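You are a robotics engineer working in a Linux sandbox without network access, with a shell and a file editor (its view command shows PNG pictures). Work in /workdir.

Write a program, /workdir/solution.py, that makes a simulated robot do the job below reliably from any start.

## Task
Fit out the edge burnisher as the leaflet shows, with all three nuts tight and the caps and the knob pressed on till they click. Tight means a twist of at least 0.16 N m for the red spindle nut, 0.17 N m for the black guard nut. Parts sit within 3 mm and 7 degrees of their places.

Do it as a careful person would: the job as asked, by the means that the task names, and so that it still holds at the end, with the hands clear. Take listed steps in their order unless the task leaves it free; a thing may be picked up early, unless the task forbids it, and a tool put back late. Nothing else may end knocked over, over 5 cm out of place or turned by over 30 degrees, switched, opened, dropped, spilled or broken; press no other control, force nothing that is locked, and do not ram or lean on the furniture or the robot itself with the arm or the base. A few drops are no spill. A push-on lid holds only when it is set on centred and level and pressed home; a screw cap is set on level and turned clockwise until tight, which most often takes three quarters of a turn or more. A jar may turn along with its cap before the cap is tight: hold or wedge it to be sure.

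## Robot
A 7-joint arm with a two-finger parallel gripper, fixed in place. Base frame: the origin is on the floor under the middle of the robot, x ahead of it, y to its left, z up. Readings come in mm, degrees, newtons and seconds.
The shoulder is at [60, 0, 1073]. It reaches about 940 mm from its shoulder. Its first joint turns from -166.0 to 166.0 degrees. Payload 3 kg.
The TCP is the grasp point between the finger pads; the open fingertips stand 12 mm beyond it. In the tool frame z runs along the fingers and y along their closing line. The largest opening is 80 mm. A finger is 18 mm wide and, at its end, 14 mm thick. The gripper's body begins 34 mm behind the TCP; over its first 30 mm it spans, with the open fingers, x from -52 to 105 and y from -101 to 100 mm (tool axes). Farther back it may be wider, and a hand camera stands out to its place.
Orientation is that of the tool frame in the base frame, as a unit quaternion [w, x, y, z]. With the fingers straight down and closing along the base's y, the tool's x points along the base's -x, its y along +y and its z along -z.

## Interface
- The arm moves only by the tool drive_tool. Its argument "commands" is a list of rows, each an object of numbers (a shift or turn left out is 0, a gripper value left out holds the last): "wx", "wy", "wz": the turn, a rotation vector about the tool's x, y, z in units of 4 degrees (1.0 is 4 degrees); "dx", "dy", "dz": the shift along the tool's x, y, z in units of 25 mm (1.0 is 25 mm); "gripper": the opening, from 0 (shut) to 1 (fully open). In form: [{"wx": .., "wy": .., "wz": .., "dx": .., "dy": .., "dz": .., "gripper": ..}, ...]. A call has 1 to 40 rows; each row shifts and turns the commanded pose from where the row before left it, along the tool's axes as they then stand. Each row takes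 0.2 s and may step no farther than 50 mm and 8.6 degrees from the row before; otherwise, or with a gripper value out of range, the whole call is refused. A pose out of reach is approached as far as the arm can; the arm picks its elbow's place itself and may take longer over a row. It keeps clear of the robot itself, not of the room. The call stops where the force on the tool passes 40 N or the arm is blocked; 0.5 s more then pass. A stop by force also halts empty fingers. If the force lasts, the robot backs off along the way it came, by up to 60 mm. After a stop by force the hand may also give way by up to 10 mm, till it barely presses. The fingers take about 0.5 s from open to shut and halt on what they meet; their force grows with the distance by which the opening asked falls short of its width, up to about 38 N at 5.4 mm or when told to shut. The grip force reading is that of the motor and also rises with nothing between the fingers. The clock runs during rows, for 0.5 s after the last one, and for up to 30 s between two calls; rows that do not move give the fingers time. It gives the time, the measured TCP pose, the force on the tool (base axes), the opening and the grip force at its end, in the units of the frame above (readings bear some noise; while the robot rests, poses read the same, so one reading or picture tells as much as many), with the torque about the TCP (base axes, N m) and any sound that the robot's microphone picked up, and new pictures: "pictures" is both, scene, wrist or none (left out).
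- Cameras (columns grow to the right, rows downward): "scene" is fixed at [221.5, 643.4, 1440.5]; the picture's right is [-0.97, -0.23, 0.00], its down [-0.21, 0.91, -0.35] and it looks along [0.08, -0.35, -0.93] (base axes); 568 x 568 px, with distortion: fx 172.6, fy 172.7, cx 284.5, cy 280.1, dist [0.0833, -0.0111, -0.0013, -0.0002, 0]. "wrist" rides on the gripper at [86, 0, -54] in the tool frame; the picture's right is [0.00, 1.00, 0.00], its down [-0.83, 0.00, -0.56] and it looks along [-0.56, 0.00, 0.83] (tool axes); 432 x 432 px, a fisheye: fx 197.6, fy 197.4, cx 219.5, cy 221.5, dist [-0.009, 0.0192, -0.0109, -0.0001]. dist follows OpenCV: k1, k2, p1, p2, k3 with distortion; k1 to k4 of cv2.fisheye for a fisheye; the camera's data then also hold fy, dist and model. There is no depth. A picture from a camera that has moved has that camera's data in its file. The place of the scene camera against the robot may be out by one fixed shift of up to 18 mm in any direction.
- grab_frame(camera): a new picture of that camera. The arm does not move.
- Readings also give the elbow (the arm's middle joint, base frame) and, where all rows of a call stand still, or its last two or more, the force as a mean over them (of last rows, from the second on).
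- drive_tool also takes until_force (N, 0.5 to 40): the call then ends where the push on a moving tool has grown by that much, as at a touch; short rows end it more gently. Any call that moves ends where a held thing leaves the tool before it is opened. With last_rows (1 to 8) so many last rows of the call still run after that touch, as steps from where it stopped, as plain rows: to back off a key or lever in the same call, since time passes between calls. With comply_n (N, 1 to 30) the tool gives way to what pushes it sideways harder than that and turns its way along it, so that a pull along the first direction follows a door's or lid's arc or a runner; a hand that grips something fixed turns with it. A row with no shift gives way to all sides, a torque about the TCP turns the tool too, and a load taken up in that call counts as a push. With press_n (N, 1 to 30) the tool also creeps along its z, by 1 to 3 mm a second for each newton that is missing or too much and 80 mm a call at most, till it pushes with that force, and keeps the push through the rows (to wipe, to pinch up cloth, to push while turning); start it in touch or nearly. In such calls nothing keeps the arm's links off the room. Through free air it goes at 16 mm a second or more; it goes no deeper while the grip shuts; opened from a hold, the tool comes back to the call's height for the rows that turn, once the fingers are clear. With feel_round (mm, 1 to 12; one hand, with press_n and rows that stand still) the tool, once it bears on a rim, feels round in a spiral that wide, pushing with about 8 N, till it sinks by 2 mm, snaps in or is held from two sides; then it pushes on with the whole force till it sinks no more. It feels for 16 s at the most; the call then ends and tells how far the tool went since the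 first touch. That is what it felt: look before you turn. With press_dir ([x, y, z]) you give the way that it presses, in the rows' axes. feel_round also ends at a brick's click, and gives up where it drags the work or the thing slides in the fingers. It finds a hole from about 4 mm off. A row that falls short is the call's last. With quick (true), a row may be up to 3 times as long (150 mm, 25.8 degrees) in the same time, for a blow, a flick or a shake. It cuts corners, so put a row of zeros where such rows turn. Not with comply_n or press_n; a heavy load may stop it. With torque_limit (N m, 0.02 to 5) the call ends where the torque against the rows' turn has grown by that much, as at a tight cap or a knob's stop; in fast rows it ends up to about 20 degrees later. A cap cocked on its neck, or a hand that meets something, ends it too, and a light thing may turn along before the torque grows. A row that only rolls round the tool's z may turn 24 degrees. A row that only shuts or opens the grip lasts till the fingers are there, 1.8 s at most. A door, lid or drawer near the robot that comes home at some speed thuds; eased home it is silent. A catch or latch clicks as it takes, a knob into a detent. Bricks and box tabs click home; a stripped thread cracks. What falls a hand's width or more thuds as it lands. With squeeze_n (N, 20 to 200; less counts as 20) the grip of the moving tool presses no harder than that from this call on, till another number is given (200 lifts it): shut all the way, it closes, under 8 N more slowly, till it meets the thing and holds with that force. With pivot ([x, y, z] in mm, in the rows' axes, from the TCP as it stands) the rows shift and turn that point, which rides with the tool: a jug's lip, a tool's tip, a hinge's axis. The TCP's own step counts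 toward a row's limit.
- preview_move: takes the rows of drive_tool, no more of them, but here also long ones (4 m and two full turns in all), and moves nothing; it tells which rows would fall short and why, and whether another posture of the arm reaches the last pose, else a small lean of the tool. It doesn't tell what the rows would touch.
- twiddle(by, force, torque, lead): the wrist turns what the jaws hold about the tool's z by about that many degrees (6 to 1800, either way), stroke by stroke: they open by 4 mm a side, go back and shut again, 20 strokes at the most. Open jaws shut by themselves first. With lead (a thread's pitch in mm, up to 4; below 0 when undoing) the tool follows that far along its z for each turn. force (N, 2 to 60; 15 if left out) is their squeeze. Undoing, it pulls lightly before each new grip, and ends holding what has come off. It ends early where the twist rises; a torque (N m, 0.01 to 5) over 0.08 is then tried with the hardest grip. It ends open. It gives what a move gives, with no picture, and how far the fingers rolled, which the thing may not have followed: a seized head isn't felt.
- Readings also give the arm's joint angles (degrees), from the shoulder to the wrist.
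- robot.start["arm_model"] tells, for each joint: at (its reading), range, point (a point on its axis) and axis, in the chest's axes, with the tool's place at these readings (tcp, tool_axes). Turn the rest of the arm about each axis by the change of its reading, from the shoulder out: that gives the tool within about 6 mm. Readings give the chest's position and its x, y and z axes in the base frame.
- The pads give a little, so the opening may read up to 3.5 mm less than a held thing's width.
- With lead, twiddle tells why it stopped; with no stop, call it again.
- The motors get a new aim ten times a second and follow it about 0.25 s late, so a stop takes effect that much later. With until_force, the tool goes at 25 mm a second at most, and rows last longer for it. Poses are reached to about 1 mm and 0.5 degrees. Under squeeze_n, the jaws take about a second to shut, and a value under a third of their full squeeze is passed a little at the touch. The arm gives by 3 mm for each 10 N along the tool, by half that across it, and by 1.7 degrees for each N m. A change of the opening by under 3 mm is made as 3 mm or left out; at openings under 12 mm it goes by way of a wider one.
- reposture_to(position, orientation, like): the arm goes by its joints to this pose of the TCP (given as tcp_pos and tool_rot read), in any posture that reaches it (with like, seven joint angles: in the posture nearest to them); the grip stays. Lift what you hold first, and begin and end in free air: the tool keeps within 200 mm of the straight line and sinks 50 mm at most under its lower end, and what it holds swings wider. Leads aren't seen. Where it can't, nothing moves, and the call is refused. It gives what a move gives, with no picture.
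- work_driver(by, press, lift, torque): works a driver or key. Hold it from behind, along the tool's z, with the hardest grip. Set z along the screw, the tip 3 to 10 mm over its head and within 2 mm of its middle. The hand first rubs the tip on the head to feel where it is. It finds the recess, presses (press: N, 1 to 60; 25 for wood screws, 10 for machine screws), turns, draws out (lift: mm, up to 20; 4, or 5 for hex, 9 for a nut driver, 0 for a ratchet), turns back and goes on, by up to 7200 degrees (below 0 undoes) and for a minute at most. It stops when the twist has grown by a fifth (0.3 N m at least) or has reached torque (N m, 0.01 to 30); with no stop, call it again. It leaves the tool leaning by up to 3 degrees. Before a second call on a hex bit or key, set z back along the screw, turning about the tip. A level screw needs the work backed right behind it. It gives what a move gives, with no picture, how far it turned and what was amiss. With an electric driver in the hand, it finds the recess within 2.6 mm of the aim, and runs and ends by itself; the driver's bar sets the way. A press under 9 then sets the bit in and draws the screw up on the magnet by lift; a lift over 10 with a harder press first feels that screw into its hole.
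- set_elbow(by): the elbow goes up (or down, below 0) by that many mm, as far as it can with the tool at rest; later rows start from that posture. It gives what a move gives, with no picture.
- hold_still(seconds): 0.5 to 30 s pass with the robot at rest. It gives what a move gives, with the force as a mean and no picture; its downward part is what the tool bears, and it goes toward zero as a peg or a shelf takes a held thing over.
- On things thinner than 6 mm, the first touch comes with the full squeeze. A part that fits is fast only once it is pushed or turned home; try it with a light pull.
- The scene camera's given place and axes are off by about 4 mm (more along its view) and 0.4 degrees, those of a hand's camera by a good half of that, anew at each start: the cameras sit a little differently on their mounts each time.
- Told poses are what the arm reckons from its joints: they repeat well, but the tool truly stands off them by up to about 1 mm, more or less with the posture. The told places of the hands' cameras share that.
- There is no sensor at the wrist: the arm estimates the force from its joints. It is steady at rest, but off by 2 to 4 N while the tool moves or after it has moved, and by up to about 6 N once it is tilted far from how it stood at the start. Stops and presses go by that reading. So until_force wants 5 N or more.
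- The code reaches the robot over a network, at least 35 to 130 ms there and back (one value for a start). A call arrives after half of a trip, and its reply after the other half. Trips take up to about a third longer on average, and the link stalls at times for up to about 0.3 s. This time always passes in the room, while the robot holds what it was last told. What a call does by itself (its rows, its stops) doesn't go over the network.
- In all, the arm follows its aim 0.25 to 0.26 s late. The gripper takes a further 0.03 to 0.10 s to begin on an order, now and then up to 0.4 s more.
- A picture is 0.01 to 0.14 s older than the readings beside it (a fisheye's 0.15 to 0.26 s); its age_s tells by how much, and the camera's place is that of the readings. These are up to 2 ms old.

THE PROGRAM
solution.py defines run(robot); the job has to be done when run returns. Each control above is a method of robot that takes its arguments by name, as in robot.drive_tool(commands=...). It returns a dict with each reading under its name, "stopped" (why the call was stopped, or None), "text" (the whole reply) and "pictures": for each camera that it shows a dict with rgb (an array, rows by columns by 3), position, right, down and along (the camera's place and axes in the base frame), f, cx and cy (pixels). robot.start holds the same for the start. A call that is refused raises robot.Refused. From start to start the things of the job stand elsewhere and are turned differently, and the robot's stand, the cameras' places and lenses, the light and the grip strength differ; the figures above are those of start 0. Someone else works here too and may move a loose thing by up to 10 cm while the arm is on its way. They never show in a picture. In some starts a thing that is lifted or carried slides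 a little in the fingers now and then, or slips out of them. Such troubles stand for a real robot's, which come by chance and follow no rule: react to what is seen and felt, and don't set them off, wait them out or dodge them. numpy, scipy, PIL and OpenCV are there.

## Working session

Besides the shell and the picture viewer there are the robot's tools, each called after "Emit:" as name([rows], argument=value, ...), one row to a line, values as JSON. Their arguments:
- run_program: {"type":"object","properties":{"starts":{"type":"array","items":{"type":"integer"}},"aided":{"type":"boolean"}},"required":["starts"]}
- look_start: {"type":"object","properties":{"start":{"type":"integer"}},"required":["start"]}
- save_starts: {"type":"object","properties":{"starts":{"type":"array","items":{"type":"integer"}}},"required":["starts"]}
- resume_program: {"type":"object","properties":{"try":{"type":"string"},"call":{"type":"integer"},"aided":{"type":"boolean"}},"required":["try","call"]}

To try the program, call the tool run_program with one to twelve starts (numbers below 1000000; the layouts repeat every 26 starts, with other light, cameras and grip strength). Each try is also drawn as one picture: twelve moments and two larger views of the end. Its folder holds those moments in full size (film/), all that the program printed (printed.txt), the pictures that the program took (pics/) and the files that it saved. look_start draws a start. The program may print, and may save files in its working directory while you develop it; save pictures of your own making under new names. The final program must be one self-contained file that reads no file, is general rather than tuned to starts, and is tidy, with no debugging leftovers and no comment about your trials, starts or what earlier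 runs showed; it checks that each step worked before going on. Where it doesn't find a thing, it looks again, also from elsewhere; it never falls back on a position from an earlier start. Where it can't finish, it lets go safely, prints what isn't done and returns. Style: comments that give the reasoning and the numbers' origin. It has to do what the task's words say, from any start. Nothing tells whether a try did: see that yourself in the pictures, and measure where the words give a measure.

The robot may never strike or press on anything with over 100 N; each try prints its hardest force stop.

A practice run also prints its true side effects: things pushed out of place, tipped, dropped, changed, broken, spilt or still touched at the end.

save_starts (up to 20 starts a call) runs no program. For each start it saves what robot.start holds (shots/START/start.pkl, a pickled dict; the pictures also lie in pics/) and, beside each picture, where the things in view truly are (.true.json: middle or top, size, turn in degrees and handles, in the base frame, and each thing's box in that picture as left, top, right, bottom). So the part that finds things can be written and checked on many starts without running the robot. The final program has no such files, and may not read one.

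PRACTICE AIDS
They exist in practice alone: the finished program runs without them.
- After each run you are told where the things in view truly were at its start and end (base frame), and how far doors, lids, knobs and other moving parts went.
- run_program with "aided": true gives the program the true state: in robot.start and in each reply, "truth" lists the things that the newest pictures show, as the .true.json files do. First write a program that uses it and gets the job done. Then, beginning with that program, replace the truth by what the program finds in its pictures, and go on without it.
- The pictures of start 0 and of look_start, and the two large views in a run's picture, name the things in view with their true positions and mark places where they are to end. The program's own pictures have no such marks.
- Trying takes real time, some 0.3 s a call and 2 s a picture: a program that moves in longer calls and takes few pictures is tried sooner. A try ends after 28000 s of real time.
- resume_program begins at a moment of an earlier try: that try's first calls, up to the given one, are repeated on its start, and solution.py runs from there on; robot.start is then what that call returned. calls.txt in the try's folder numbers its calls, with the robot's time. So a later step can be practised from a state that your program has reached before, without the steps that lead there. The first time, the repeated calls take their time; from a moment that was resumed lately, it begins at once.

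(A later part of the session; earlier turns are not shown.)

```bash
cd /workdir; sed -n 1,360p src/g_job.py
```

```text
# ---------------------------------------------------------------- the job

# The leaflet's steps. Heights are those of the part's foot above the burnisher's top: where it first
# meets its seat, how low the hand takes it, and where it ends.
Step = namedtuple("Step", "kind spot entry low home")
STEPS = ([Step(PAN, (0, -44.5), -51, -51, -52)]
         + [Step(kind, SPINDLE, 108, max(home, 67), home)
            for kind, home in ((COLLAR, 0), (FELT, 10), (SPACER, 26), (DARK, 36), (PALE, 58), (FLANGE, 80))]
         + [Step(RED_NUT, SPINDLE, 108, 97, 89), Step(GUARD, GUARD_SEAT, 18, 0, 0)]
         + [Step(NUT, stud, 18, 10, 3.3) for stud in STUDS]
         + [Step(AXLE, hole, 0, -19, -19) for hole in AXLE_HOLES]
         + [Step(SPOOL, hole, 47, 8, 8) for hole in AXLE_HOLES]
         + [Step(CAP, hole, 47, 40, 40) for hole in AXLE_HOLES]
         + [Step(KNOB, SHAFT, 11, 0.5, 0.5), Step(SOCKET, RECESS, 0, -20, -20), Step(WAX, RECESS, 16, -16, -16)])
PAN_START, PAN_STOP = (0, -127), (0, -63)                                   # just short of the slot, and nearly in
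LANE = Kind("lane", [box(-50, 50, -190, -71, -60, 0)])                      # what the pan sweeps on its way in
NUT_DOWN = 2380                                                             # degrees; a guard nut is down in 6.4 turns at most
LEANS = (0, 12, -12, 22, -22, 30, -30, 38, -38, 46, 55)
Plan = namedtuple("Plan", "score grip lean pick place")


class Job:
    def __init__(self, robot):
        self.arm = Arm(robot)
        self.bench = Bench(self.arm)
        self.mount = np.zeros(6)
        self.burnisher = None
        self.steps = list(STEPS)            # those still to do
        self.held = self.plan = None        # the part in the hand, in the hand's frame, and how it is held
        self.reached = None                 # the hand's pose at the seat, once the present step's part may have got there
        self.wound = 0                      # degrees by which it has been screwed on

    def look(self):
        return self.arm.picture().remount(self.mount)

    # ---- getting about

    def travel(self, p, axes, opening=None):
        """Up, across at the lowest height that clears everything by a good margin, and down."""
        arm, load = self.arm, None
        if self.held:
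            x, y, a, b, r, low, high = self.held.kind.solids.T
            corners = (x - a - r).min(), (x + a + r).max(), (y - b - r).min(), (y + b + r).max(), 0, high.max()
            load = self.held.world(skin(*corners, 12)) @ hand_axes(0, self.plan.lean)
        legs = self.route(p, axes, max(arm.width, opening or 0), load)
        arm.follow(legs[0])
        arm.straighten()
        arm.follow(legs[0][-1:] + legs[1], opening=opening, rest=True)

    def route(self, p, axes, opening, load):
        """Far out and close in, the wrist has little room to turn, so the turns are made at a middling
        distance, and with the hand upright if a leaning one would run out of reach or flip the wrist."""
        arm, routes = self.arm, []
        a, d = arm.polar(arm.p, arm.axes), arm.polar(p, axes)
        for low, high in (([400, -270, -90], [700, 270, 90]), ([450, -100, 0], [620, 190, 0])):
            b, c = a.copy(), d.copy()
            for stop in (b, c):
                stop[[1, 3, 4]] = np.clip(stop[[1, 3, 4]], low, high)
            for z in np.arange(max(a[2], d[2]), max(a[2] + 1, 1120), 15):
                legs = [arm.arc([np.r_[s[:2], z, s[3:]] for s in stops]) for stops in ((a, b, c), (c, d))]
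                legs[0][:0] = [(at_height(arm.p, z), arm.axes)] * 2
                ps, turns = map(np.array, zip(*legs[0], *legs[1]))
                if self.bench.clearance(ps, turns, opening, self.bench.things, load).min() > 32:
                    _, _, q, room = arm.posture(ps, turns)
                    ease = min(room.min() - min(room[0], room[-1], 8), 30 - abs(np.diff(q, axis=0)).max())
                    routes.append((ease, [legs[0], legs[1] + legs[1][-1:] + [(p, axes)]]))
                    break
            if routes and routes[-1][0] > -1:
                break
        if not routes:
            raise Trouble("there is no free way")
        if len(routes) > 1 or routes[0][0] <= -1: log('route', [r[0] for r in routes], a, d)
        return max(routes, key=lambda route: route[0])[1]

    # ---- finding things

    def find_burnisher(self):
        """Looks from where the arm is, then all along the bench, until it sees the burnisher from above.
        Its outline, seen with the hand turned in five ways, also shows how the camera sits on its mount."""
        arm = self.arm
        for turn in (None, 0, 45, -45, 90, -90):
            if turn is not None:
                self.travel(*arm.from_polar(np.clip(arm.front + turn, -100, 100), 520, 1080, 0, 0))
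            guess = find_burnisher(self.look())
            if not guess:
                continue
            out = bearing(guess.p - arm.shoulder)
            self.travel(at_height(guess.p - 30 * heading(out), 1050), hand_axes(out))
            views = [self.look()]
            guess = find_burnisher(views[0])
            if guess and guess.refit(views, 9) > 0.3:
                break
        else:
            raise Trouble("the burnisher is not in sight")
        for yaw in (-100, -30, 40, 110, 180):
            self.travel(at_height(guess.p, 945), hand_axes(out + yaw))
            views.append(self.look())
        self.burnisher = guess
        self.bench.fixed = [guess]
        self.calibrate(views, (8, 6, 4, 2.5))
        return views

    def calibrate(self, views, reaches):
        result, _ = fit(views, BURNISHER.outline, self.burnisher.pose, [10, 10, 0, 3, 0, 0], reaches, self.mount)
        self.burnisher.pose, self.mount = result[:6], result[6:]
        for view in views:
            view.remount(self.mount)

    def survey(self, views=(), shift=0):
        """Looks over the whole bench, from two rows of places, and finds all loose things anew."""
        arm, first, views = self.arm, self.bench.spots is None, list(views)
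        for y, xs in ((-130, (0, 220, 440)), (130, (440, 220, 0, -220, -440)), (-130, (-440, -220))):
            for x in xs:
                out = at_height(self.burnisher.world([x + shift, y, 0]) - arm.shoulder, 0)
                p = at_height(arm.shoulder + unit(out) * np.clip(flat(out), 380, 740), 980)
                self.travel(p, hand_axes(self.burnisher.yaw + 90), 80.0)
                views.append(self.look())
        if first:
            self.calibrate(views, (4, 2.5, 1.5, 1.5))
        survey = Survey(views, self.burnisher)
        if first:
            self.bench.spots = survey.spots()
            self.bench.fixed += filter(None, [survey.leaflet()])
        log('survey', save=(views, self))
        for _ in range(3):      # a false find may have taken the place of the true one
            new = self.bench.identify(survey, [step.kind for step in self.steps])
            for thing in new: log('new', thing.kind.name, getattr(thing.kind, 'turn', 0), thing.kind.round, thing.pose)
            false = [thing for thing in new if thing.kind is not BLOCK and not self.look_closer(thing)]
            for thing in false:
                self.bench.refute(thing)
            if not false:
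                break

    def look_round(self, thing, sides):
        """Pictures of a part from low down, with the hand staying over the bench, since a wall may stand at its end.
        As it is not yet sure how the part rests, it is given room for the greatest height that it may have."""
        arm, bench, part, views = self.arm, self.bench, thing.kind.upright, []
        solids = thing.kind.solids.copy()
        solids[:, 6] = max(kind.height for kind in (part, *FALLS[part]))
        bench.fixed.append(Thing(Kind("room", solids), thing.p, thing.yaw))
        try:
            for side in thing.yaw + np.array(sides):
                tries = [(thing.p + rise * UP - (part.radius + back) * heading(side + turn), hand_axes(side + turn))
                         for back, rise in ((57, 70), (57, 100), (57, 130), (125, 130)) for turn in (0, 25, -25)]
                for p, axes in tries:
                    if (arm.posture(p, axes)[3] > 2 and abs(self.burnisher.local(p + 105 * axes[:, 0])[0]) < 650
                            and bench.clearance(p[None], axes[None], 80, bench.things)[0] > 20):
                        self.travel(p, axes, 80.0)
                        views.append(self.look())
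                        break
        finally:
            bench.fixed.pop()
        return bench.views_of(thing, views)

    def look_closer(self, thing):
        """From above, a part's head is hard to tell from its foot. This corrects how it lies or stands,
        and returns False if the part is not there at all."""
        small = thing.kind.upright.round
        views = self.look_round(thing, (90, 270) if small else (90, 180, 270, 0))
        best, share = thing.best_reading(views, 6 if small else 9) if views else (thing, 1)
        log('closer', share, views=views, thing=best)
        if share > 0.2:
            thing.kind, thing.pose = best.kind, best.pose
        return share > 0.2

    def find(self, kind):
        for shift in (None, 80, -80):
            if shift:
                self.survey(shift=shift)
            parts = [thing for thing in self.bench.loose if thing.kind.upright is kind]
            if parts:
                return min(parts, key=lambda part: (part.kind is not kind, flat(part.p - self.arm.shoulder)))
        raise Trouble(f"no {kind.name} is in sight")

    # ---- planning

    def seat(self, step, z, spot=None):
        return Thing(step.kind, self.burnisher.world([*(spot or step.spot), z]), self.burnisher.yaw)

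    def best_plan(self, part, way, grips, things):
        """The best way to hold a part both where it is and along `way`. The lean has to be the same at
        both ends, and so has the direction unless the part is round."""
        best, things = Plan(-1, *[None] * 4), [t for t in things if t is not part]
        for lean in LEANS:
            for grip in grips:
                if best.score >= 18.5 - 0.1 * abs(lean):
                    return best
                picks = self.bench.poses([part], grip, lean, things)
                places = self.bench.poses(way, grip, lean, things) if way else picks
                if part.kind.round:
                    picks, places = ([max(poses, key=lambda q: q.score - 0.005 * abs(self.arm.polar(q.p, q.axes)[3] - 45))]
                                     for poses in (picks, places))
                for pick, place in zip(picks, places):
                    score = min(pick.score, place.score)
                    if score > 0 and max(score - 0.1 * abs(lean), 0.1) > best.score:
                        best = Plan(max(score - 0.1 * abs(lean), 0.1), grip, lean, pick, place)
        return best

    def free_spots(self, part):
        """Poses on open bench for a part, the roomiest and nearest first."""
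        spots, kind = self.bench.spots, part.kind
        things = [t for t in self.bench.things if t is not part] + [Thing(LANE, self.burnisher.p, self.burnisher.yaw)]
        room = np.min([gaps(t.local(spots), t.kind.solids)[0].min(1) for t in things], 0) - kind.radius
        reach = np.hypot(*(spots - self.arm.shoulder)[:, :2].T)
        merit = np.minimum(room, 60) - 0.02 * np.linalg.norm(spots - part.p, axis=1) - 0.3 * np.maximum(abs(reach - 540) - 130, 0)
        merit[room < 15] = -np.inf
        for _ in range(8):
            best = spots[np.argmax(merit)]
            if merit.max() > -np.inf:
                yield from (Thing(kind, best, part.yaw + turn) for turn in ((0,) if kind.round else (0, 45, -45, 90, -90, 135, -135, 180)))
            merit[np.linalg.norm(spots - best, axis=1) < 70] = -np.inf

    def make_plan(self, part, way, grips, busy=()):
        """A plan, after moving any loose parts that stand in the way; None if that does not help."""
        bench, busy = self.bench, [part, *busy]
        for _ in range(4):
            plan = self.best_plan(part, way, grips, bench.things)
            if plan.score > 0:
                return plan
            movable = [t for t in bench.loose if t.kind.grips and t not in busy]
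            plan = self.best_plan(part, way, grips, [t for t in bench.things if t not in movable])
            if plan.score < 0:
                break
            self.move_aside(min(movable, key=lambda t: min(
                bench.clearance(q.p[None], q.axes[None], opening_for(plan.grip), [t])[0] for q in plan[3:])), busy=busy)
        return None

    def parking(self, part, grip, lean):
        """A free spot where a part can be set down in a given grip, and the hand's pose there; or None."""
        for spot in self.free_spots(part):
            place = max(self.bench.poses([spot], grip, lean, self.bench.things), key=lambda pose: pose.score)
            if place.score > 0:
                return spot, place
        return None

    def righting(self, part, things):
        """A plan for a fallen part: taken with the hand leaning toward its top, and set down with the hand
        leaning the other way. At -30 degrees the camera comes close to the bench, at 50 the plug."""
        kind, grip = part.kind, part.kind.grips[0]
        ground = Thing(Kind("ground", [tier(kind.upright.radius + abs(kind.upright.grips[0].y), -5, 0)]), part.p)
        for turn in np.linspace(kind.turn, kind.turn - kind.spare, 3):
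            for lean in (-26, 46, -30, 50, -20, -40):
                hold = grip if kind.round else grip._replace(yaws=[90 if lean > 0 else 270])
                pick = max(self.bench.poses([part], hold, lean, [t for t in things if t is not part]), key=lambda pose: pose.score)
                after = lean - np.sign(lean) * turn
                hold = Grip(0, 0, max(kind.depth - fingertip(after) - 3, 1.5), range(0, 360, 10), grip.width)
                parking = pick.score > 0 and self.parking(ground, hold, after)
                if parking:
                    return Plan(pick.score, grip, lean, pick, parking[1])
        return None

    def fitting(self, way):
        """A test of whether a part can be taken along `way`."""
        return lambda part, things: self.best_plan(part, way, part.kind.grips[:1], things).score > 0

    def move_aside(self, part, onward=None, busy=()):
        """Sets a part down on open bench; with `onward`, at a spot that passes this test."""
        for grips in (part.kind.grips, off_centre(part.kind.grips)):
            for spot in self.free_spots(part) if self.make_plan(part, [], grips, busy) else ():
                others = [t for t in self.bench.things if t is not part]
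                if onward and not onward(spot, others):
                    continue
                plan = self.best_plan(part, [spot], grips, others)
                if plan.score > 0:
                    self.pick(part, plan)
                    return self.set_down(spot)
        raise Trouble(f"the hand cannot get at the {part.kind.name}")

    # ---- handling

    def hand_frame(self):
        """A frame that rides with the hand and is level while the hand keeps its lean."""
        p, axes = self.arm.measured()
        return p, axes @ hand_axes(0, self.plan.lean).T

    def foot(self):
        """Where the held part's foot is."""
        origin, frame = self.hand_frame()
        return origin + frame @ self.held.p

    def hand_for(self, goal):
        """The tool's pose that puts the held part at `goal`, and the part's foot in the tool's frame."""
        level, yaw = hand_axes(0, self.plan.lean), yaw_and_lean(self.plan.place.axes)[0]
        frame = rotz(yaw + self.held.yaw if goal.kind.round else goal.yaw) @ turned(self.held.pose).T
        return goal.p - frame @ self.held.p, frame @ level, self.held.p @ level

    def grips(self, grip):
        """The pads give, so the opening reads a little under the width."""
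        return -3.5 < self.arm.width - grip.width < 2.5

    def pick(self, part, plan):
        arm, kind, grip, axes = self.arm, part.kind, plan.grip, plan.pick.axes
        # First look along the fingers' direction, from above any loose thing, if the arm can get there.
        over = at_height(plan.pick.p, max(TABLE + 115, plan.pick.p[2] + 45))
        sight = part.p - axes[:, 2] * (over[2] + 54 - part.p[2]) / -axes[2, 2] - axes @ [86, 0, -54]
        tries = [q + rise * UP for rise in (0, 30, 60, 100) for q in (at_height(sight, over[2]), over)]
        self.travel(next((q for q in tries if arm.posture(q, axes)[3] > 2 and self.bench.clearance(
            q[None], axes[None], opening_for(grip), self.bench.things)[0] > 20), tries[-1]), axes, opening_for(grip))
        views, before = [self.look()], part.pose.copy()
        share = part.refit(views, 6)
        log('look', kind.name, 'share', share, 'colour', part.off_colour(views), 'moved', part.pose - before, views=views, thing=part)
        if share < 0.12 or part.off_colour(views) > 3:
            self.bench.refute(part)
            raise Trouble(f"the {kind.name} is not where it was")
        p = part.world([grip.x, grip.y, grip.tips + fingertip(plan.lean)])
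        axes = rotz(part.yaw - before[3]) @ axes
        # It may be moved at the last moment, so look again just before the fingers go down, and then once
        # more between them, which gives its height against the hand as well.
        self.travel(at_height(p, over[2] - 15), axes)
        arm.go(at_height(p, min(arm.p[2], part.p[2] + kind.height + fingertip(plan.lean) + 45)), step=10, rest=True)
        views.append(self.look())
        share = copy.copy(part).refit(views[1:], 0)
        log('near', share, part.off_colour(views[1:]), views=views[1:], thing=part)
        if share < 0.06:
            raise Trouble(f"the {kind.name} has been moved")
        if arm.touch(p - arm.p, step=5):
            raise Trouble(f"the hand met something over the {kind.name}")
        views.append(self.look())
        if not kind.upright.round:
            best, _ = part.best_reading(views, 3)
            if best.kind is not kind or abs(wrap(best.yaw - part.yaw)) > 45:
                part.kind, part.pose = best.kind, best.pose
                raise Misjudged(f"the {kind.name} stands another way round")
        share = part.refit(views, 0, (1, 1, 0.7, 1, 0, 0))
        arm.pinch(grip.width, kind.squeeze)
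        log('grip', share, 'z', part.p[2], 'w', arm.width, 'lean', plan.lean, 'score', plan.pick.score, plan.place.score, views=views[2:], thing=part)
        if not self.grips(grip):
            self.bench.refute(part)
            raise Trouble(f"the fingers did not close on the {kind.name}")
        self.bench.loose.remove(part)
        self.plan = plan
        origin, frame = self.hand_frame()
        self.held = Thing(kind, (part.p - origin) @ frame, part.yaw - bearing(frame[:, 0]))
        # The closing fingers centre the part and square it up.
        self.held.pose[3] = self.held.yaw if kind.round else 90 * round(self.held.yaw / 90)
        self.held.pose[5] = Rotation.align_vectors([frame[2]], [UP])[0].as_rotvec(degrees=True)[1]
        self.held.pose[1] -= self.held.world([grip.x, grip.y, grip.tips])[1]
        arm.go(arm.p + 25 * UP, step=10)

    def check_held(self, view):
        """Finds the part in the hand anew. If it has slid, it has done so downward."""
        held, view = self.held, view.seen_from(*self.hand_frame())
        if not self.grips(self.plan.grip):
            raise Trouble(f"the {held.kind.name} has slipped")
        before = held.pose.copy()
        slide = held.stray(view, np.arange(-12, -1, 0.5)[:, None] * UP) if held.kind is not PAN else np.zeros(3)
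        held.pose[:3] += slide
        share = held.refit([view], 0, (0.3, 0.5, 0.3, 0.5, 0.3, 0.3))
        log('check', share, 'SLID' * int(slide.any()), 'moved', held.pose - before, 'w', self.arm.width, views=[view], thing=held)
        if -slide[2] > (held.kind.height - self.plan.grip.tips) / 2:
            raise Trouble(f"the {held.kind.name} has slid too far in the fingers")

    def let_go(self):
        self.arm.jaws(opening_for(self.plan.grip))
        self.held = None

    def set_down(self, spot):
        arm = self.arm
```

```bash
cd /workdir; sed -n 361,700p src/g_job.py; cat src/t_dev.py; cat dev/off.py dev/build.sh
```

```text
        p, axes, _ = self.hand_for(spot)
        self.travel(p + 25 * UP, axes)
        hit = arm.touch(-28 * UP, 5, 1.5)
        log('set', hit, self.foot())
        if not self.grips(self.plan.grip):
            raise Trouble(f"the {spot.kind.name} has slipped")
        spot.pose[:2] = self.foot()[:2]
        self.let_go()
        arm.go(arm.p + 40 * UP, step=15)
        self.bench.loose.append(spot)
        return spot

    def put_back(self):
        """Sets down what the hand holds, in the grip that it has."""
        held, plan = Thing(self.held.kind, self.foot(), bearing(self.hand_frame()[1][:, 0]) + self.held.yaw), self.plan
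        grip = plan.grip if held.kind.round else plan.grip._replace(yaws=[-self.held.yaw])
        parking = self.parking(held, grip, plan.lean)
        if not parking:
            raise Trouble(f"there is no room to set the {held.kind.name} down")
        self.plan = plan._replace(place=parking[1])
        self.set_down(parking[0])

    def stand_up(self, part):
        """Gives a fallen part up to a quarter turn toward upright, and looks how it has come to rest."""
        arm, plan = self.arm, self.righting(part, self.bench.things)
        if not plan:
            part = self.move_aside(part, self.righting)
            plan = self.righting(part, self.bench.things)
        if not plan:
            raise Trouble(f"there is no room to stand the {part.kind.name} up")
        self.pick(part, plan)
        self.travel(plan.place.p + 28 * UP, plan.place.axes)
        hit = arm.touch(-28 * UP, step=1.5)
        log('stand', plan.lean, yaw_and_lean(plan.place.axes), hit, arm.p[2] - plan.place.p[2], 'w', arm.width)
        origin, frame = self.hand_frame()
        middle = origin + frame @ self.held.world(part.kind.middle)
        self.let_go()
        arm.go(arm.p + 50 * UP, step=15)
        part = Thing(part.kind.upright, at_height(middle, TABLE), yaw_and_lean(arm.axes)[0] + 90)
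        self.bench.loose.append(part)
        if not self.look_closer(part):
            self.bench.loose.remove(part)
            self.survey()

    # ---- fitting

    def burnisher_in(self, view):
        """The burnisher as it appears from here: the arm's own small errors then drop out."""
        here = copy.copy(self.burnisher)
        here.refit([view], 0, (1, 1, 0.7, 0.15, 0, 0))
        return here

    def line_up(self, step, z, spot=None):
        """Takes the held part to a height over its seat, by a picture that shows both it and the burnisher."""
        self.travel(*self.hand_for(self.seat(step, z + 10, spot))[:2])
        view = self.look()
        self.check_held(view)
        here = self.burnisher_in(view)
        log('deck', self.burnisher.local(here.p), here.yaw - self.burnisher.yaw)
        self.arm.settle(*self.hand_for(Thing(step.kind, here.world([*(spot or step.spot), z]), here.yaw)))
        return here

    def insert(self, step):
        """Lowers the held part onto its seat, and feels for the seat if it lands on the rim."""
        arm = self.arm
        for _ in range(2):
            here = self.line_up(step, step.entry + 3)
            log('aim', here.local(self.foot()) - [*step.spot, 0])
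            for feel in (False, True):
                if feel:
                    arm.press(10, feel_round=4)
                    log('felt', here.local(self.foot()) - [*step.spot, 0])
                hit = arm.touch(min(step.low - 0.5 - here.local(self.foot())[2], -0.5) * UP)
                log('down', hit, here.local(self.foot()) - [*step.spot, 0], 'F', arm.reply['contact_force'])
                if not self.grips(self.plan.grip):
                    raise Trouble(f"the {step.kind.name} has slipped")
                if here.local(self.foot())[2] < max(step.entry - 4, step.low + 5):
                    return
            arm.go(arm.p + 10 * UP)
        raise Trouble(f"the {step.kind.name} does not go on")

    def slide_pan(self, step):
        """Slides the pan nearly in and then pushes it home by the end of its handle: that way
        even a leaning hand stays off the housing."""
        arm = self.arm
        here = self.line_up(step, step.entry, PAN_START)
        way = heading(here.yaw + 90)
        hit = arm.touch((PAN_STOP[1] - here.local(self.foot())[1]) * way, step=3)
        log('slid', hit, here.local(self.foot()), 'F', arm.reply['contact_force'])
        if hit or not self.grips(self.plan.grip):
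            arm.go(arm.p + (PAN_START[1] - here.local(self.foot())[1]) * way, step=10)
            raise Trouble("the pan does not go in")
        self.let_go()
        arm.go(arm.p - 22 * way, step=10)
        arm.jaws(0)
        start = arm.p       # 6 mm from the handle, less with a lean, and the pan has 18 mm to go
        for force in (7, 15):
            hit = arm.touch(start + 33 * way - arm.p, force)
            log('pushed', hit, (arm.p - start) @ way, 'lean', self.plan.lean)
        home = hit and (arm.p - start) @ way > 19
        arm.go(arm.p - 8 * way)
        if not home:
            raise Trouble("the pan does not go home")

    def release(self, step):
        """The hand cannot follow a part far down the spindle, so it feels whether the part has slid on
        by itself. One that has stuck is lifted a little, which squares it up, and let go again."""
        arm, grip = self.arm, self.plan.grip
        fall = self.burnisher.local(self.foot())[2] - step.home
        self.let_go()
        for _ in range(4):
            if fall < step.kind.height - grip.tips + 4:
                return
            arm.jaws(grip.width - 7)
            stuck = self.grips(grip)
            if stuck:
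                log('STUCK')
                arm.go(arm.p + 2 * UP)
            arm.jaws(opening_for(grip))
            if not stuck:
                return
        raise Trouble(f"the {step.kind.name} is stuck on the spindle")

    def press_home(self, step):
        """Pushes on its top with the fingertips shut: between the pads it would slide before it clicks."""
        arm, kind = self.arm, step.kind
        grip = kind.grips[0]._replace(tips=kind.height + 2, width=0)
        plan = self.best_plan(self.seat(step, step.home), [], [grip], self.bench.things)
        if plan.score < 0:
            raise Trouble(f"there is no room to press the {kind.name} on")
        p, axes = plan.pick.p - at_height(plan.pick.axes @ [-9 * np.sign(plan.lean), 0, 12], 0), plan.pick.axes
        self.travel(p + 20 * UP, axes, 40.0)
        p = p + self.burnisher_in(self.look()).world([*step.spot, 0]) - self.seat(step, 0).p
        arm.jaws(0)
        arm.settle(p + 6 * UP, axes, np.zeros(3))
        arm.touch(-10 * UP, step=1)
        for force in (15, 22, 30, 30):
            if not self.clicked():
                arm.press(force)
                log('press', force, 'lean', plan.lean, 'z', arm.p[2] - p[2], arm.sounds, 'F', arm.reply['contact_force'])
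        arm.go(arm.p + 30 * UP, step=10)
        arm.jaws(40.0)
        if not self.clicked():
            raise Trouble(f"the {kind.name} does not click")

    def clicked(self):
        return any("snap" in sound or "click" in sound for sound in self.arm.sounds)

    def tighten_red(self, step):
        arm, grip = self.arm, RED_NUT.grips[0]
        pose = max(self.bench.poses([self.seat(step, step.low)], grip, 0, self.bench.fixed),
                   key=lambda q: -abs(arm.polar(q.p, q.axes)[3] - 45))
        self.travel(pose.p + 25 * UP, pose.axes, opening_for(grip))
        arm.settle(pose.p + 2 * UP, pose.axes, np.zeros(3))
        for _ in range(6):
            reply = arm.note(arm.robot.twiddle(by=720, force=20, torque=0.25, lead=2))
            arm.adopt()
            log('twiddle', arm.p[2], reply['stopped'], reply['fingers rolled'])
            if reply["stopped"]:
                break
        arm.go(arm.p + 30 * UP, step=15, rest=True)
        if "rose to the torque" not in (reply["stopped"] or ""):
            raise Trouble("the spindle nut does not come tight")

    def tighten_black(self, step):
        """The guard and the wheels leave the hand no room to spin, so it leans away from them and turns
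        the nut in strokes about the stud. The torque reading wanders, so the turns are counted as well: once
        the nut has to be down, it counts as tight when the twist has grown by 0.3 N m in three strokes.
        Each stroke starts with open fingers, which puts the joints' friction into the baseline."""
        arm, grip = self.arm, NUT.grips[0]._replace(yaws=range(0, 360, 5), tips=4.5)
        strokes = []
        for lean in (-25, -20, -15, 20, 25, 30, 35):
            poses = self.bench.poses([self.seat(step, step.home)], grip, lean, self.bench.things)
            for i in range(len(poses)):
                run = next(n for n in range(25) if n == 24 or poses[(i - n) % len(poses)].score < 7)
                strokes.append((run, [poses[(i - n) % len(poses)] for n in range(run)]))
        count, poses = max(strokes, key=lambda stroke: stroke[0])
        log('stroke', count * 5 - 5, yaw_and_lean(poses[0].axes))
        if count < 7:
            raise Trouble("there is no room to turn the guard nut")
        self.travel(poses[0].p + 25 * UP, poses[0].axes, opening_for(grip))
        p = poses[0].p + self.burnisher_in(self.look()).world([*step.spot, 0]) - self.seat(step, 0).p
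        if arm.touch(p - arm.p):
            raise Trouble("the hand met something over the guard nut")
        axes, stroke, stops = poses[0].axes, 5 * (count - 1) - 4, 0
        hist = ''
        while stops < 3 and self.wound < 2 * NUT_DOWN:
            arm.follow([(p, axes), (p, rotz(-4) @ axes)], rest=True)
            arm.pinch(grip.width, 200)
            if not self.grips(grip):
                raise Trouble("the fingers did not close on the guard nut")
            turn = min(stroke, NUT_DOWN - self.wound)
            if turn <= 0:
                turn, hit = stroke, arm.wind(p, rotz(-4 - min(36, stroke)) @ axes, 0.3)
                stops = stops + 1 if hit else max(stops - 1, 0)
                hist += '-S'[hit]
            if not stops:
                arm.follow([(p, rotz(-4 - turn) @ axes)])
                self.wound += turn
            arm.jaws(opening_for(grip) - 3)
        log('turns', self.wound / 360, hist, 'z', arm.measured()[0][2] - p[2])
        arm.go(arm.p + 25 * UP, step=15, rest=True)
        if stops < 3:
            raise Trouble("the guard nut does not come tight")

    def way(self, step):
        """The lowest poses that the hand takes a part to."""
        return [self.seat(step, step.low, spot) for spot in ((PAN_START, PAN_STOP) if step.kind is PAN else (None,))]

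    def make_room(self):
        """Moves the parts that would be out of the hand's reach once the steps before theirs are done."""
        bench, built = self.bench, []
        for step in self.steps:
            for part in [t for t in bench.loose if t.kind is step.kind]:
                now, then = (self.best_plan(part, [], part.kind.grips, bench.fixed + more).score for more in ([], built))
                if then < min(7, now - 1):
                    self.move_aside(part, self.fitting(self.way(step)))
            built.append(self.seat(step, step.home))

    def place(self, step):
        arm, bench, kind, way = self.arm, self.bench, step.kind, self.way(step)
        if kind is PAN:
            lane = Thing(LANE, self.burnisher.p, self.burnisher.yaw)
            for thing in list(bench.loose):
                if thing.kind is not PAN and lane.overlaps(thing):
                    self.move_aside(thing)
        for _ in range(5):
            part = self.find(kind)
            if part.kind is kind:
                break
            self.stand_up(part)
        else:
            raise Trouble(f"the {kind.name} does not stand up")
        plan = self.make_plan(part, way, kind.grips[:1])
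        if not plan:
            part = self.move_aside(part, self.fitting(way))
            plan = self.make_plan(part, way, kind.grips[:1])
        if not plan:
            raise Trouble(f"there is no room to fit the {kind.name}")
        self.pick(part, plan)
        arm.sounds.clear()
        if kind is PAN:
            self.slide_pan(step)
        else:
            self.insert(step)
            self.release(step)
        self.reached = plan.place
        arm.go(arm.p + 30 * UP, step=15, rest=True)

    def finish(self, step):
        kind = step.kind
        if kind is RED_NUT:
            self.tighten_red(step)
        elif kind is NUT:
            self.tighten_black(step)
        elif kind in (CAP, KNOB) and not self.clicked():
            self.press_home(step)
        if kind is not PAN and not self.seated(step):
            raise Trouble(f"the {kind.name} is not seen on its seat")

    def seated(self, step):
        """Whether a picture shows the part at home: no higher up, and by its edges or at least its colour."""
        view, part = self.look(), self.seat(step, step.home)
        rise = part.stray(view, np.arange(5, max(step.entry - step.home, 5) + 2, 0.5)[:, None] * UP)
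        share = part.refit([view], 0, (0.5, 0.5, 1, 0.2, 0, 0))
        log('height', rise[2], share, part.off_colour([view]), views=[view], thing=part)
        return not rise.any() and share > (0.05 if part.off_colour([view]) < 0.8 else 0.22)

    def free_hand(self):
        """Sets down what the hand still holds, or else opens it and lifts it."""
        arm = self.arm
        if self.held:
            arm.jaws(0)
        if self.held and arm.width > 1.5:
            arm.go(arm.p + 15 * UP, step=15)
            return self.put_back()
        self.held = None
        arm.jaws(min(80, max(arm.opening, arm.width + 10)))
        arm.go(arm.p + 30 * UP, step=15)

    def recover(self, step, trouble):
        """Frees the hand and looks the bench over. Tells whether the step's part has to be on its seat,
        because it was let go or lost over there and is nowhere else."""
        bench = self.bench
        if self.held and max(flat(p - self.seat(step, 0).p) for p in (self.arm.p, self.plan.place.p)) < 30:
            self.reached = self.plan.place
        if isinstance(trouble, OutOfReach):
            self.arm.untangle()
        self.free_hand()
        if bench.spots is None or isinstance(trouble, Misjudged):
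            return False
        bench.loose = [thing for thing in bench.loose if thing.kind.upright is not step.kind]
        self.survey()
        missing = Counter(s.kind for s in self.steps) - Counter(thing.kind.upright for thing in bench.loose)
        log('resurvey', [k.name for k in missing] or '')
        if not (self.reached and step.kind in missing):
            return False
        self.travel(self.reached.p + 45 * UP, self.reached.axes, opening_for(step.kind.grips[0]))
        return True

    def do(self, step):
        """Does a step, starting over from a fresh look after any trouble."""
        trouble, self.reached, self.wound = None, None, 0
        for _ in range(8):
            try:
                log('==', step.kind.name)
                fresh, placed = trouble or self.bench.spots is None, trouble and self.recover(step, trouble)
                if self.bench.spots is None:
                    self.survey(self.find_burnisher())
                    log('found', len(self.bench.loose), 'mount', self.mount)
                if not placed:
                    if fresh:
                        self.make_room()
                    self.wound = 0
                    self.place(step)
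                return self.finish(step)
            except Trouble as new:
                trouble = new
                log(f"TROUBLE {step.kind.name}: {trouble}", 'at', self.arm.p, yaw_and_lean(self.arm.axes), self.arm.reply['joint angles'])
        raise trouble

    def run(self):
        try:
            while self.steps:
                self.do(self.steps[0])
                step = self.steps.pop(0)
                self.bench.fixed.append(self.seat(step, step.home))
        except (Trouble, self.arm.robot.Refused) as trouble:
            print(f"Stopped: {trouble}. Not done: " + ", ".join(step.kind.name for step in self.steps))
            with suppress(Trouble):
                self.free_hand()
        with suppress(Trouble):
            self.arm.go(at_height(self.arm.p, max(self.arm.p[2], 1000)))

import pickle, traceback, os
SEEN = []; LAST = {}; TRUTH = []; JOB = None; NPIC = 0; CALLS = 0; STEP = ''
def fmt(a):
    if isinstance(a, (np.ndarray, list, tuple)) and len(a) and not isinstance(a[0], str): return '[' + ' '.join(f'{float(v):.2f}'.rstrip('0').rstrip('.') for v in a) + ']'
    return f'{a:.2f}' if isinstance(a, (float, np.floating)) else str(a)
def log(*a, views=(), thing=None, save=None):
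    global NPIC
    tag = ''
    if save:
        pickle.dump(dict(V=[dict(rgb=v.rgb, width=v.width, p=v.p, axes=v.axes, f=v.f, centre=v.centre, k=v.k) for v in save[0]], left=len(JOB.steps), fixed=[(t.kind.name, t.pose.copy()) for t in JOB.bench.fixed], loose=[(t.kind.name, t.pose.copy()) for t in JOB.bench.loose], truth=dict(LAST)), open(f's{CALLS:04d}.pkl', 'wb'))
    for v in views[:1]:
        pickle.dump(dict(rgb=v.rgb, width=v.width, p=v.p, axes=v.axes, f=v.f, centre=v.centre, k=v.k, kind=thing.kind.name, pose=thing.pose.copy(), tag=a[0], truth=TRUTH, tcp=JOB.arm.measured()), open(f'p{NPIC:03d}.pkl', 'wb')); tag = f'p{NPIC:03d}'; NPIC += 1
        key = {'spindle nut': 'spindle nut', 'guard': 'yellow', 'axle cap': ' cap', 'dark wheel': 'dark', 'pale wheel': 'pale', 'burnisher': 'zzz'}.get(thing.kind.name, thing.kind.name)
        at = JOB.arm.measured()[0]; c = sorted((np.linalg.norm(t[1] - at), t[1]) for t in TRUTH if key in t[0] and t[1])
        if c:
            mid = thing.world([0, 0, thing.kind.height / 2])
            if a[0] in ('held', 'check', 'carried'): o, fr = JOB.hand_frame(); mid = o + fr @ mid
            a = a + ('ERR', np.round(mid - c[0][1], 1))
    if a[0] == 'found': pickle.dump(dict(fixed=[t.pose for t in JOB.bench.fixed], loose=[(t.kind.name, t.pose.copy()) for t in JOB.bench.loose], spots=JOB.bench.spots, shoulder=JOB.arm.shoulder), open('world.pkl', 'wb'))
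    LOG.write(f"{JOB.arm.reply['time']:.0f} c{CALLS} {tag} " + ' '.join(map(fmt, a)) + '\n'); LOG.flush()
class Spy:
    def __init__(s, robot): s.r = robot
    def __getattr__(s, n):
        f = getattr(s.r, n)
        if n in ('start', 'Refused'): return f
        def call(**k):
            global CALLS
            CALLS += 1; r = f(**k)
            if r.get('truth'): TRUTH[:] = [(t['name'], t.get('centre'), t.get('yaw'), t.get('size')) for t in r['truth']]
            for t in r.get('truth') or []:
                c = t.get('centre')
                if c: LAST[t['name'], tuple(np.round(np.array(c) / 6))] = (CALLS, c, t.get('yaw'))
                if c and not any(n_ == t['name'] and np.linalg.norm(np.subtract(c, c_)) < 3.5 for n_, c_ in SEEN):
                    first = sum(n_ == t['name'] for n_, c_ in SEEN) < (2 if any(w in t['name'] for w in ('guide', 'cap', 'guard nut')) else 1)
                    SEEN.append((t['name'], c))
                    if not first and np.linalg.norm(np.subtract(c, JOB.arm.measured()[0])) > 110: log('NEW', t['name'], c, t.get('size'), 'tcp', JOB.arm.measured()[0].round())
            if r.get('stopped') and 'as much as was asked' not in r['stopped'] and 'amount asked' not in r['stopped']: log('STOPPED', n, r['stopped'][:200])
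            for l in r['text'].split('\n'):
                if l.startswith('heard'): log(l)
            if n == 'twiddle' or 'feel_round' in k: log('TEXT', ' | '.join(l for l in r['text'].split('\n') if not l.startswith(('tool_rot', 'joint', 'elbow', 'chest', 'time')))[:600])
            return r
        return call
def run(robot):
    global JOB, LOG
    LOG = open('log.txt', 'w'); JOB = Job(Spy(robot))
    try: JOB.run()
    except Exception: print(traceback.format_exc()[-300:]); log(traceback.format_exc())
exec(open('dev/drops.py').read().split("if __name__")[0])
np.set_printoptions(precision=1,suppress=True,linewidth=200)
def log(*a,**k): pass
KINDS={k.name:k for k in KIT+[BLOCK,BURNISHER,LEAFLET]}
def load(f):
    d=pickle.load(open(f,'rb')); w=pickle.load(open(f.rsplit('/',1)[0]+'/world.pkl','rb'))
    job=Job.__new__(Job); arm=job.arm=Arm.__new__(Arm); arm.shoulder=w['shoulder']; job.bench=B=Bench(arm); B.spots=w['spots']
    def T(n,p): t=Thing(KINDS[n],p[:3]); t.pose=p.copy(); return t
    B.fixed=[T(*x) for x in d['fixed']]; B.loose=[T(*x) for x in d['loose']]; job.burnisher=B.fixed[0]; job.steps=STEPS[-d['left']:]; job.held=None
    return job,[mk(v) for v in d['V']],d,w
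cd /workdir; cat src/[a-s]_*.py src/t_dev.py > solution.py; python3 -c "import solution"
```

```bash
cd /workdir; cat src/c_view.py src/e_find.py
```

```text
# ---------------------------------------------------------------- pictures

class View:
    """One picture from the wrist camera, taken with the fingers `width` apart."""

    def __init__(self, shot, width):
        self.rgb, self.width = shot["rgb"], width
        u, _, vt = np.linalg.svd(np.array([shot["right"], shot["down"], shot["along"]], float).T)
        self.told = np.array(shot["position"], float), u @ vt
        self.p, self.axes = self.told
        self.f = np.array([shot["f"], shot["fy"]])
        self.centre = np.array([shot["cx"], shot["cy"]])
        self.k = np.array(shot["dist"], float)

    def remount(self, mount):
        """Applies the camera's shift (mm) and turn (degrees) on its mount, in its own axes."""
        p, axes = self.told
        self.p = p + axes @ mount[:3]
        self.axes = axes @ Rotation.from_rotvec(mount[3:], degrees=True).as_matrix()
        return self

    def seen_from(self, origin, axes):
        """The same picture, with its camera given in another frame."""
        view = copy.copy(self)
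        view.p, view.axes = (self.p - origin) @ axes, axes.T @ self.axes
        return view

    def project(self, points):
        q = (points - self.p) @ self.axes
        r = np.hypot(q[..., 0], q[..., 1]) + 1e-9
        t = np.arctan2(r, q[..., 2])
        t2, k = t * t, self.k
        return q[..., :2] * (t * (1 + t2 * (k[0] + t2 * (k[1] + t2 * (k[2] + t2 * k[3])))) / r)[..., None] * self.f + self.centre

    def on_level(self, pixels, z):
        """Where the rays through these pixels meet the level z."""
        matrix = np.array([[self.f[0], 0, self.centre[0]], [0, self.f[1], self.centre[1]], [0, 0, 1]])
        xy = cv2.fisheye.undistortPoints(np.asarray(pixels, float).reshape(-1, 1, 2), matrix, self.k)[:, 0]
        rays = np.c_[xy, np.ones(len(xy))] @ self.axes.T
        return self.p + rays * ((z - self.p[2]) / np.minimum(rays[:, 2], -1e-3))[:, None]

    def clear(self, pixels):
        """Which pixels show the room: inside the lens's circle, and off the fingers and the hand's body."""
        u, v = pixels[..., 0] - self.centre[0], pixels[..., 1] - self.centre[1]
        between = (abs(u) < 0.82 * self.width - 3) & (v < 112)
        return (np.hypot(u, v + 5) < 204) & ((v < 36) | between)

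    def sample(self, image, pixels, how=cv2.INTER_LINEAR):
        grid = pixels.reshape(-1, pixels.shape[-2], 2).astype(np.float32)
        return cv2.remap(image, grid, None, how).reshape(pixels.shape[:-1] + image.shape[2:])

    @cached_property
    def tones(self):
        """The picture on a scale that weighs dark and bright edges more alike."""
        return np.sqrt(cv2.GaussianBlur(self.rgb.astype(np.float32), (0, 0), 0.6) + 4)

    @cached_property
    def gradients(self):
        return [cv2.Sobel(self.tones, -1, 1 - i, i, scale=1 / 8) for i in (0, 1)]

    @cached_property
    def colours(self):
        """Per pixel, against the bench's wood: log of red/green, of blue/green, and of brightness.
        The wood is the commonest warm colour in sight, so this takes out the camera's cast, and its
        brightness is taken locally, which takes out soft shadows."""
        logs = np.log(cv2.GaussianBlur(self.rgb.astype(np.float32), (0, 0), 0.7) + 6)
        tint, bright = logs[..., [0, 2]] - logs[..., [1]], logs[..., 1]
        room = self.clear(np.dstack(np.indices(bright.shape)[::-1]))
        hand = np.median(tint[-50:-25, 170:270], (0, 1))        # the hand's body is a neutral grey
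        seen = tint[room]
        wood = hand + [0.095, -0.14]                            # and the wood is this much warmer
        for radius in (0.12, 0.06):
            near = np.linalg.norm(seen - wood, axis=1) < radius
            wood = np.median(seen[near], 0) if near.sum() > 500 else wood
        tint = tint - wood
        weight = (room & (np.linalg.norm(tint, axis=2) < 0.07)).astype(np.float32) + 1e-4
        local = cv2.GaussianBlur(bright * weight, (0, 0), 9) / cv2.GaussianBlur(weight, (0, 0), 9)
        return np.dstack([tint, bright - local]).astype(np.float32)

    @cached_property
    def foreign(self):
        """From 0 on wood to 1 on anything else. The grain strays by about 0.04 in tint."""
        return np.clip(np.linalg.norm(self.colours / np.float32([0.1, 0.11, 0.6]), axis=2) * 1.4 - 0.8, 0, 1)

    @cached_property
    def green(self):
        """Which pixels have the colour of the burnisher's housing."""
        red, blue = self.colours[..., 0], self.colours[..., 1]
        return (red < -0.2) & (red + 0.8 * blue < -0.12)

    def trace(self, points, tangents):
        """The pixels of an outline, and the directions along and across it."""
        pixels = self.project(points)
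        along = unit(self.project(points + 0.3 * tangents) - pixels)
        return pixels, along, along[..., ::-1] * [1, -1]

    def edges(self, points, tangents, reach):
        """For points of an outline: the strongest edge within `reach` pixels across it,
        the direction across, and a weight that is zero where there is no edge."""
        pixels, along, across = self.trace(points, tangents)
        steps = np.arange(-reach - 1, reach + 1.01, 0.5)
        line = pixels[:, None] + steps[:, None] * across[:, None]
        profile = sum(self.sample(self.tones, line + s * along[:, None], cv2.INTER_CUBIC) for s in (-1, 0, 1)) / 3
        slope = np.linalg.norm(profile[:, 2:] - profile[:, :-2], axis=2)
        n, i = np.arange(len(points)), np.argmax(slope[:, 1:-1], 1) + 1
        a, b, c = slope[n, i - 1], slope[n, i], slope[n, i + 1]
        offset = steps[i + 1] + 0.25 * (a - c) / np.minimum(a - 2 * b + c, -1e-6)
        good = (b >= a) & (b >= c) & (b > 0.2) & self.clear(pixels)
        return pixels + across * np.where(good, offset, 0)[:, None], across, np.where(good, np.minimum(b, 1.5) / 1.5, 0)


# ---------------------------------------------------------------- fitting outlines to pictures
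# An outline is an array of points with their tangents, n x 6.

def circle(x, y, z, radius, n=24):
    c, s = np.cos(np.arange(n) * 2 * np.pi / n), np.sin(np.arange(n) * 2 * np.pi / n)
    return np.c_[x + radius * c, y + radius * s, z + 0 * c, -s, c, 0 * c]


def line(a, b, n):
    a, b = np.array(a, float), np.array(b, float)
    return np.c_[a + (np.arange(n)[:, None] + 0.5) / n * (b - a), np.tile(unit(b - a), (n, 1))]


def flanks(eye, x, y, low, high, radius, n=8):
    """The two sides of an upright cylinder as seen from `eye`."""
    gap = eye - [x, y, 0]
    spread = math.degrees(math.acos(min(1.0, radius / (flat(gap) + 1e-6))))
    feet = [[x, y, 0] + radius * heading(bearing(gap) + s * spread) for s in (1, -1)]
    return np.vstack([line(at_height(f, low), at_height(f, high), n) for f in feet])


def turned(pose):
    """The axes of a pose (x, y, z, yaw, tilt about the base's x, tilt about its y)."""
    tilt = Rotation.from_rotvec(pose[..., [4, 5, 3]] * [1, 1, 0], degrees=True)
    return (tilt * Rotation.from_rotvec(pose[..., 3:4] * UP, degrees=True)).as_matrix()


def contrast(views, outline, usual, poses):
    """For poses that lie close to a usual one: how much contrast the outline runs along."""
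    axes, score = turned(poses).transpose(0, 2, 1), np.zeros(len(poses))
    for view in views:
        shape = outline((view.p - usual[:3]) @ turned(usual))
        shape = shape[view.clear(view.project(shape[:, :3] @ turned(usual).T + usual[:3]))]
        if len(shape):
            pixels, _, across = view.trace(shape[:, :3] @ axes + poses[:, None, :3], shape[:, 3:] @ axes)
            slope = sum(view.sample(g, pixels) * across[..., [i]] for i, g in enumerate(view.gradients))
            score += np.sqrt(np.linalg.norm(slope, axis=-1)).sum(1)
    return score


def fit(views, outline, pose, leeway, reaches=(1.5, 1.5), mount=None):
    """Moves a thing's outline onto the edges in the views. `outline(eye)` gives it in the thing's own
    frame, `leeway` how far each number of the pose is expected to be off (0 holds it). With `mount`,
    the camera's mount is fitted too. Returns the pose (and mount), and the share of the outline
    that found an edge within 0.7 pixels, a weak edge counting for less."""
    start = np.r_[pose, [] if mount is None else mount].astype(float)
    leeway = np.r_[leeway, [] if mount is None else [8, 8, 8, 1, 1, 1]].astype(float)
    loose, x, share = np.flatnonzero(leeway), start.copy(), 0.0

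    def misses(x, found):
        axes, out = turned(x), []
        for view, (points, edge, across, _) in zip(views, found):
            if mount is not None:
                view.remount(x[6:])
            out.append(dot(view.project(points @ axes.T + x[:3]) - edge, across))
        return np.concatenate(out)

    for reach in reaches:
        axes, found, in_sight = turned(x), [], 0
        for view in views:
            if mount is not None:
                view.remount(x[6:])
            shape = outline((view.p - x[:3]) @ axes)
            points = shape[:, :3] @ axes.T + x[:3]
            found.append((shape[:, :3], *view.edges(points, shape[:, 3:] @ axes.T, reach)))
            in_sight += view.clear(view.project(points)).sum()
        strength = np.concatenate([f[3] for f in found])
        miss = misses(x, found)
        slopes = np.stack([(misses(x + 0.02 * np.eye(len(x))[i], found) - miss) / 0.02 for i in loose], 1)
        step = np.zeros(len(loose))
        for scale in np.geomspace(reach, reach / 5, 6):
            # Cauchy weights shed the edges of other things. A point counts as good to half a pixel.
            weight = 4 * strength / (1 + ((miss + slopes @ step) / scale) ** 2)
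            step = np.linalg.solve(slopes.T * weight @ slopes + np.diag(leeway[loose] ** -2.0),
                                   (start - x)[loose] / leeway[loose] ** 2 - slopes.T * weight @ miss)
        x[loose] += step
        share = strength[abs(misses(x, found)) < 0.7].sum() / max(in_sight, 20)
    return x, share


# ---------------------------------------------------------------- finding things on the bench

def find_burnisher(view):
    """A first idea of its pose from the largest green patch, or None."""
    green = view.green & view.clear(np.dstack(np.indices(view.green.shape)[::-1]))
    labels, count = ndimage.label(ndimage.binary_opening(green, np.ones((5, 5))))
    if not count:
        return None
    patch = np.argwhere(labels == 1 + np.argmax(np.bincount(labels.ravel())[1:]))[:, ::-1]
    centre, (a, b), yaw = cv2.minAreaRect(view.on_level(patch, DECK - 5)[:, :2].astype(np.float32))
    if not 220 < max(a, b) < 400:
        return None
    yaw = yaw if a > b else yaw - 90
    return Thing(BURNISHER, at_height(centre, DECK), yaw if heading(yaw + 90)[:2] @ centre > 0 else yaw + 180)


class Survey:
    """Maps the bench and the burnisher's top from several views: a spot is taken only if hardly any
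    view sees wood or green through it."""

    STEP = 2.0

    def __init__(self, views, burnisher):
        self.views, self.burnisher = views, burnisher
        self.grid = np.stack(np.meshgrid(np.arange(-640, 641, self.STEP), np.arange(-300, 400, self.STEP), 0), -1)[:, :, 0]
        beside = gaps(self.grid, BURNISHER.solids)[0]
        self.deck = beside[..., 0] < -2
        self.grid[~self.deck, 2] = TABLE - DECK
        self.low = self.taken(6)
        labels, _ = ndimage.label(~self.low & ~self.deck)
        wood = np.argwhere(labels == 1 + np.argmax(np.bincount(labels.ravel())[1:]))[:, ::-1]
        self.top = cv2.fillConvexPoly(np.zeros(labels.shape, np.uint8), cv2.convexHull(wood.astype(np.int32)), 1) > 0
        self.open = ndimage.binary_erosion(self.top, iterations=2) & (beside.min(-1) > 4)

    def taken(self, rise):
        points, votes = self.burnisher.world(self.grid + rise * UP), []
        for view in self.views:
            pixels = view.project(points)
            steep = np.linalg.norm(points - view.p, axis=2) < 1.8 * (view.p - points)[..., 2]
            vote = np.where(self.deck, view.sample(np.float32(~view.green), pixels), view.sample(view.foreign, pixels))
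            votes.append(np.where(view.clear(pixels) & steep, vote, 2))
        votes = np.sort(votes, 0)
        return np.take_along_axis(votes, (votes < 2).sum(0, keepdims=True) // 4, 0)[0] > 0.5

    def patches(self):
        labels, count = ndimage.label(ndimage.binary_opening(ndimage.binary_fill_holes(self.low & self.open), iterations=2))
        return [self.grid[labels == i + 1] for i in range(count)]

    def strays(self, things):
        """The patches, from a cap's size to a guard's, that the things do not account for."""
        rest = self.low & (self.open | self.deck)
        for thing in things:
            beside, _, above = gaps(thing.local(self.burnisher.world(self.grid[rest])), thing.kind.solids)
            rest[rest] = ((beside > 3) | (above > -1)).all(1)
        labels, count = ndimage.label(ndimage.binary_opening(ndimage.binary_fill_holes(rest)))
        patches = [self.grid[labels == i + 1] for i in range(count)]
        return [patch for patch in patches if 80 < len(patch) * self.STEP ** 2 < 15000]

    def leaflet(self):
        """Its foot is the straight front edge of the large patch behind the burnisher."""
        patch = max(self.patches(), key=lambda points: (points[:, 1] > 100).sum())
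        xs = np.unique(patch[:, 0])
        front = np.array([[x, patch[patch[:, 0] == x, 1].min(), TABLE - DECK] for x in xs])
        tries = [(abs((front - p) @ heading(yaw + 90)) < 4, yaw) for p in front[::10] for yaw in range(-40, 41)]
        on_line, yaw = max(tries, key=lambda t: t[0].sum())
        if on_line.sum() * self.STEP < 150:
            return None
        return self.standing(LEAFLET, (front[on_line][0] + front[on_line][-1]) / 2 - 4 * heading(yaw + 90), yaw)

    def standing(self, kind, point, yaw=0.0):
        return Thing(kind, self.burnisher.world(point), self.burnisher.yaw + yaw)

    def guesses(self, kinds):
        """Things that might stand on the patches. Round ones stand where a patch is widest; white and
        steel sides can pass for wood, so the levels of an axle's collar and a spool's top count too."""
        for z, group in ((6, [k for k in kinds if k.round]), (23, {AXLE} & kinds), (31, {SPOOL} & kinds)):
            solid = ndimage.binary_fill_holes(self.taken(z) & self.open)
            depth = ndimage.gaussian_filter(ndimage.distance_transform_edt(solid), 1) * self.STEP
            labels, _ = ndimage.label(solid)
            small = np.bincount(labels.ravel())[labels] * self.STEP ** 2 < 15000
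            peaks = (depth > ndimage.maximum_filter(depth, 11) - 0.3) & (depth > 2.5) & small
            labels, count = ndimage.label(peaks)
            for spot in ndimage.center_of_mass(peaks, labels, range(1, count + 1)):
                i, j = np.round(spot).astype(int)
                yield from (self.standing(k, self.grid[i, j]) for k in group if abs(k.radius - depth[i, j] - 1.5) < 4 + 0.2 * k.radius)
        for patch in self.patches():
            if 1500 < len(patch) * self.STEP ** 2 < 15000:
                for kind in (k for k in kinds if not k.round):
                    yield from (self.standing(kind, point, yaw) for point, yaw in self.footings(kind, patch))

    def close_guesses(self, kinds, known):
        """Things that touch make one patch, so these are tried all over the patches and round their rims,
        wherever there is room for them. An axle may also hang by its collar on the block."""
        near = ndimage.binary_dilation(self.low, iterations=3) & self.top & ~self.deck
        for kind in kinds:
            for point in self.grid[::3, ::3][near[::3, ::3]]:
                guesses = [self.standing(kind, point + z * UP) for z in ((0, 7) if kind is AXLE else (0,))]
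                yield from [g for g in guesses if not any(t.overlaps(g) for t in known if flat(t.p - g.p) < t.kind.radius + 30)][:1]

    def dropped_guesses(self, kinds, known):
        """Parts that might stand or lie in any way on the patches that are left, other than on a seat."""
        for patch in self.strays(known):
            if any(flat(patch.mean(0)[:2] - seat) < 8 for seat in (SPINDLE, RECESS, SHAFT, GUARD_SEAT, *STUDS, *AXLE_HOLES)):
                continue
            for kind in (k for part in kinds if part in FALLS for k in (part, *FALLS[part])):
                footings = [(patch.mean(0), 0)] if kind.round else self.footings(kind, patch, 6)
                yield from (self.standing(kind, point, yaw) for point, yaw in footings)

    def spots(self):
        """Places on the bench top, well away from its edges and no farther out than the kit is laid."""
        inner = ndimage.distance_transform_edt(np.pad(self.top, 1))[1:-1, 1:-1] * self.STEP > 70
        return self.burnisher.world(self.grid[::10, ::10][(inner & ~self.deck & (abs(self.grid[..., 0]) < 520))[::10, ::10]])

    def footings(self, kind, patch, sectors=2):
        """For each sector of directions, the pose in which the kind's footprint covers a patch best."""
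        patch, best = patch[::3 if len(patch) > 300 else 1], []
        for yaws in np.split(np.arange(0, 360, 4), sectors):
            tries = [(patch.mean(0) + shift * heading(yaw + 90), yaw) for yaw in yaws for shift in range(-16, 17, 4)]
            best.append(max(tries, key=lambda t: (gaps((patch - t[0]) @ rotz(t[1]), kind.solids)[0].min(1) < 1).sum()))
        return best
```

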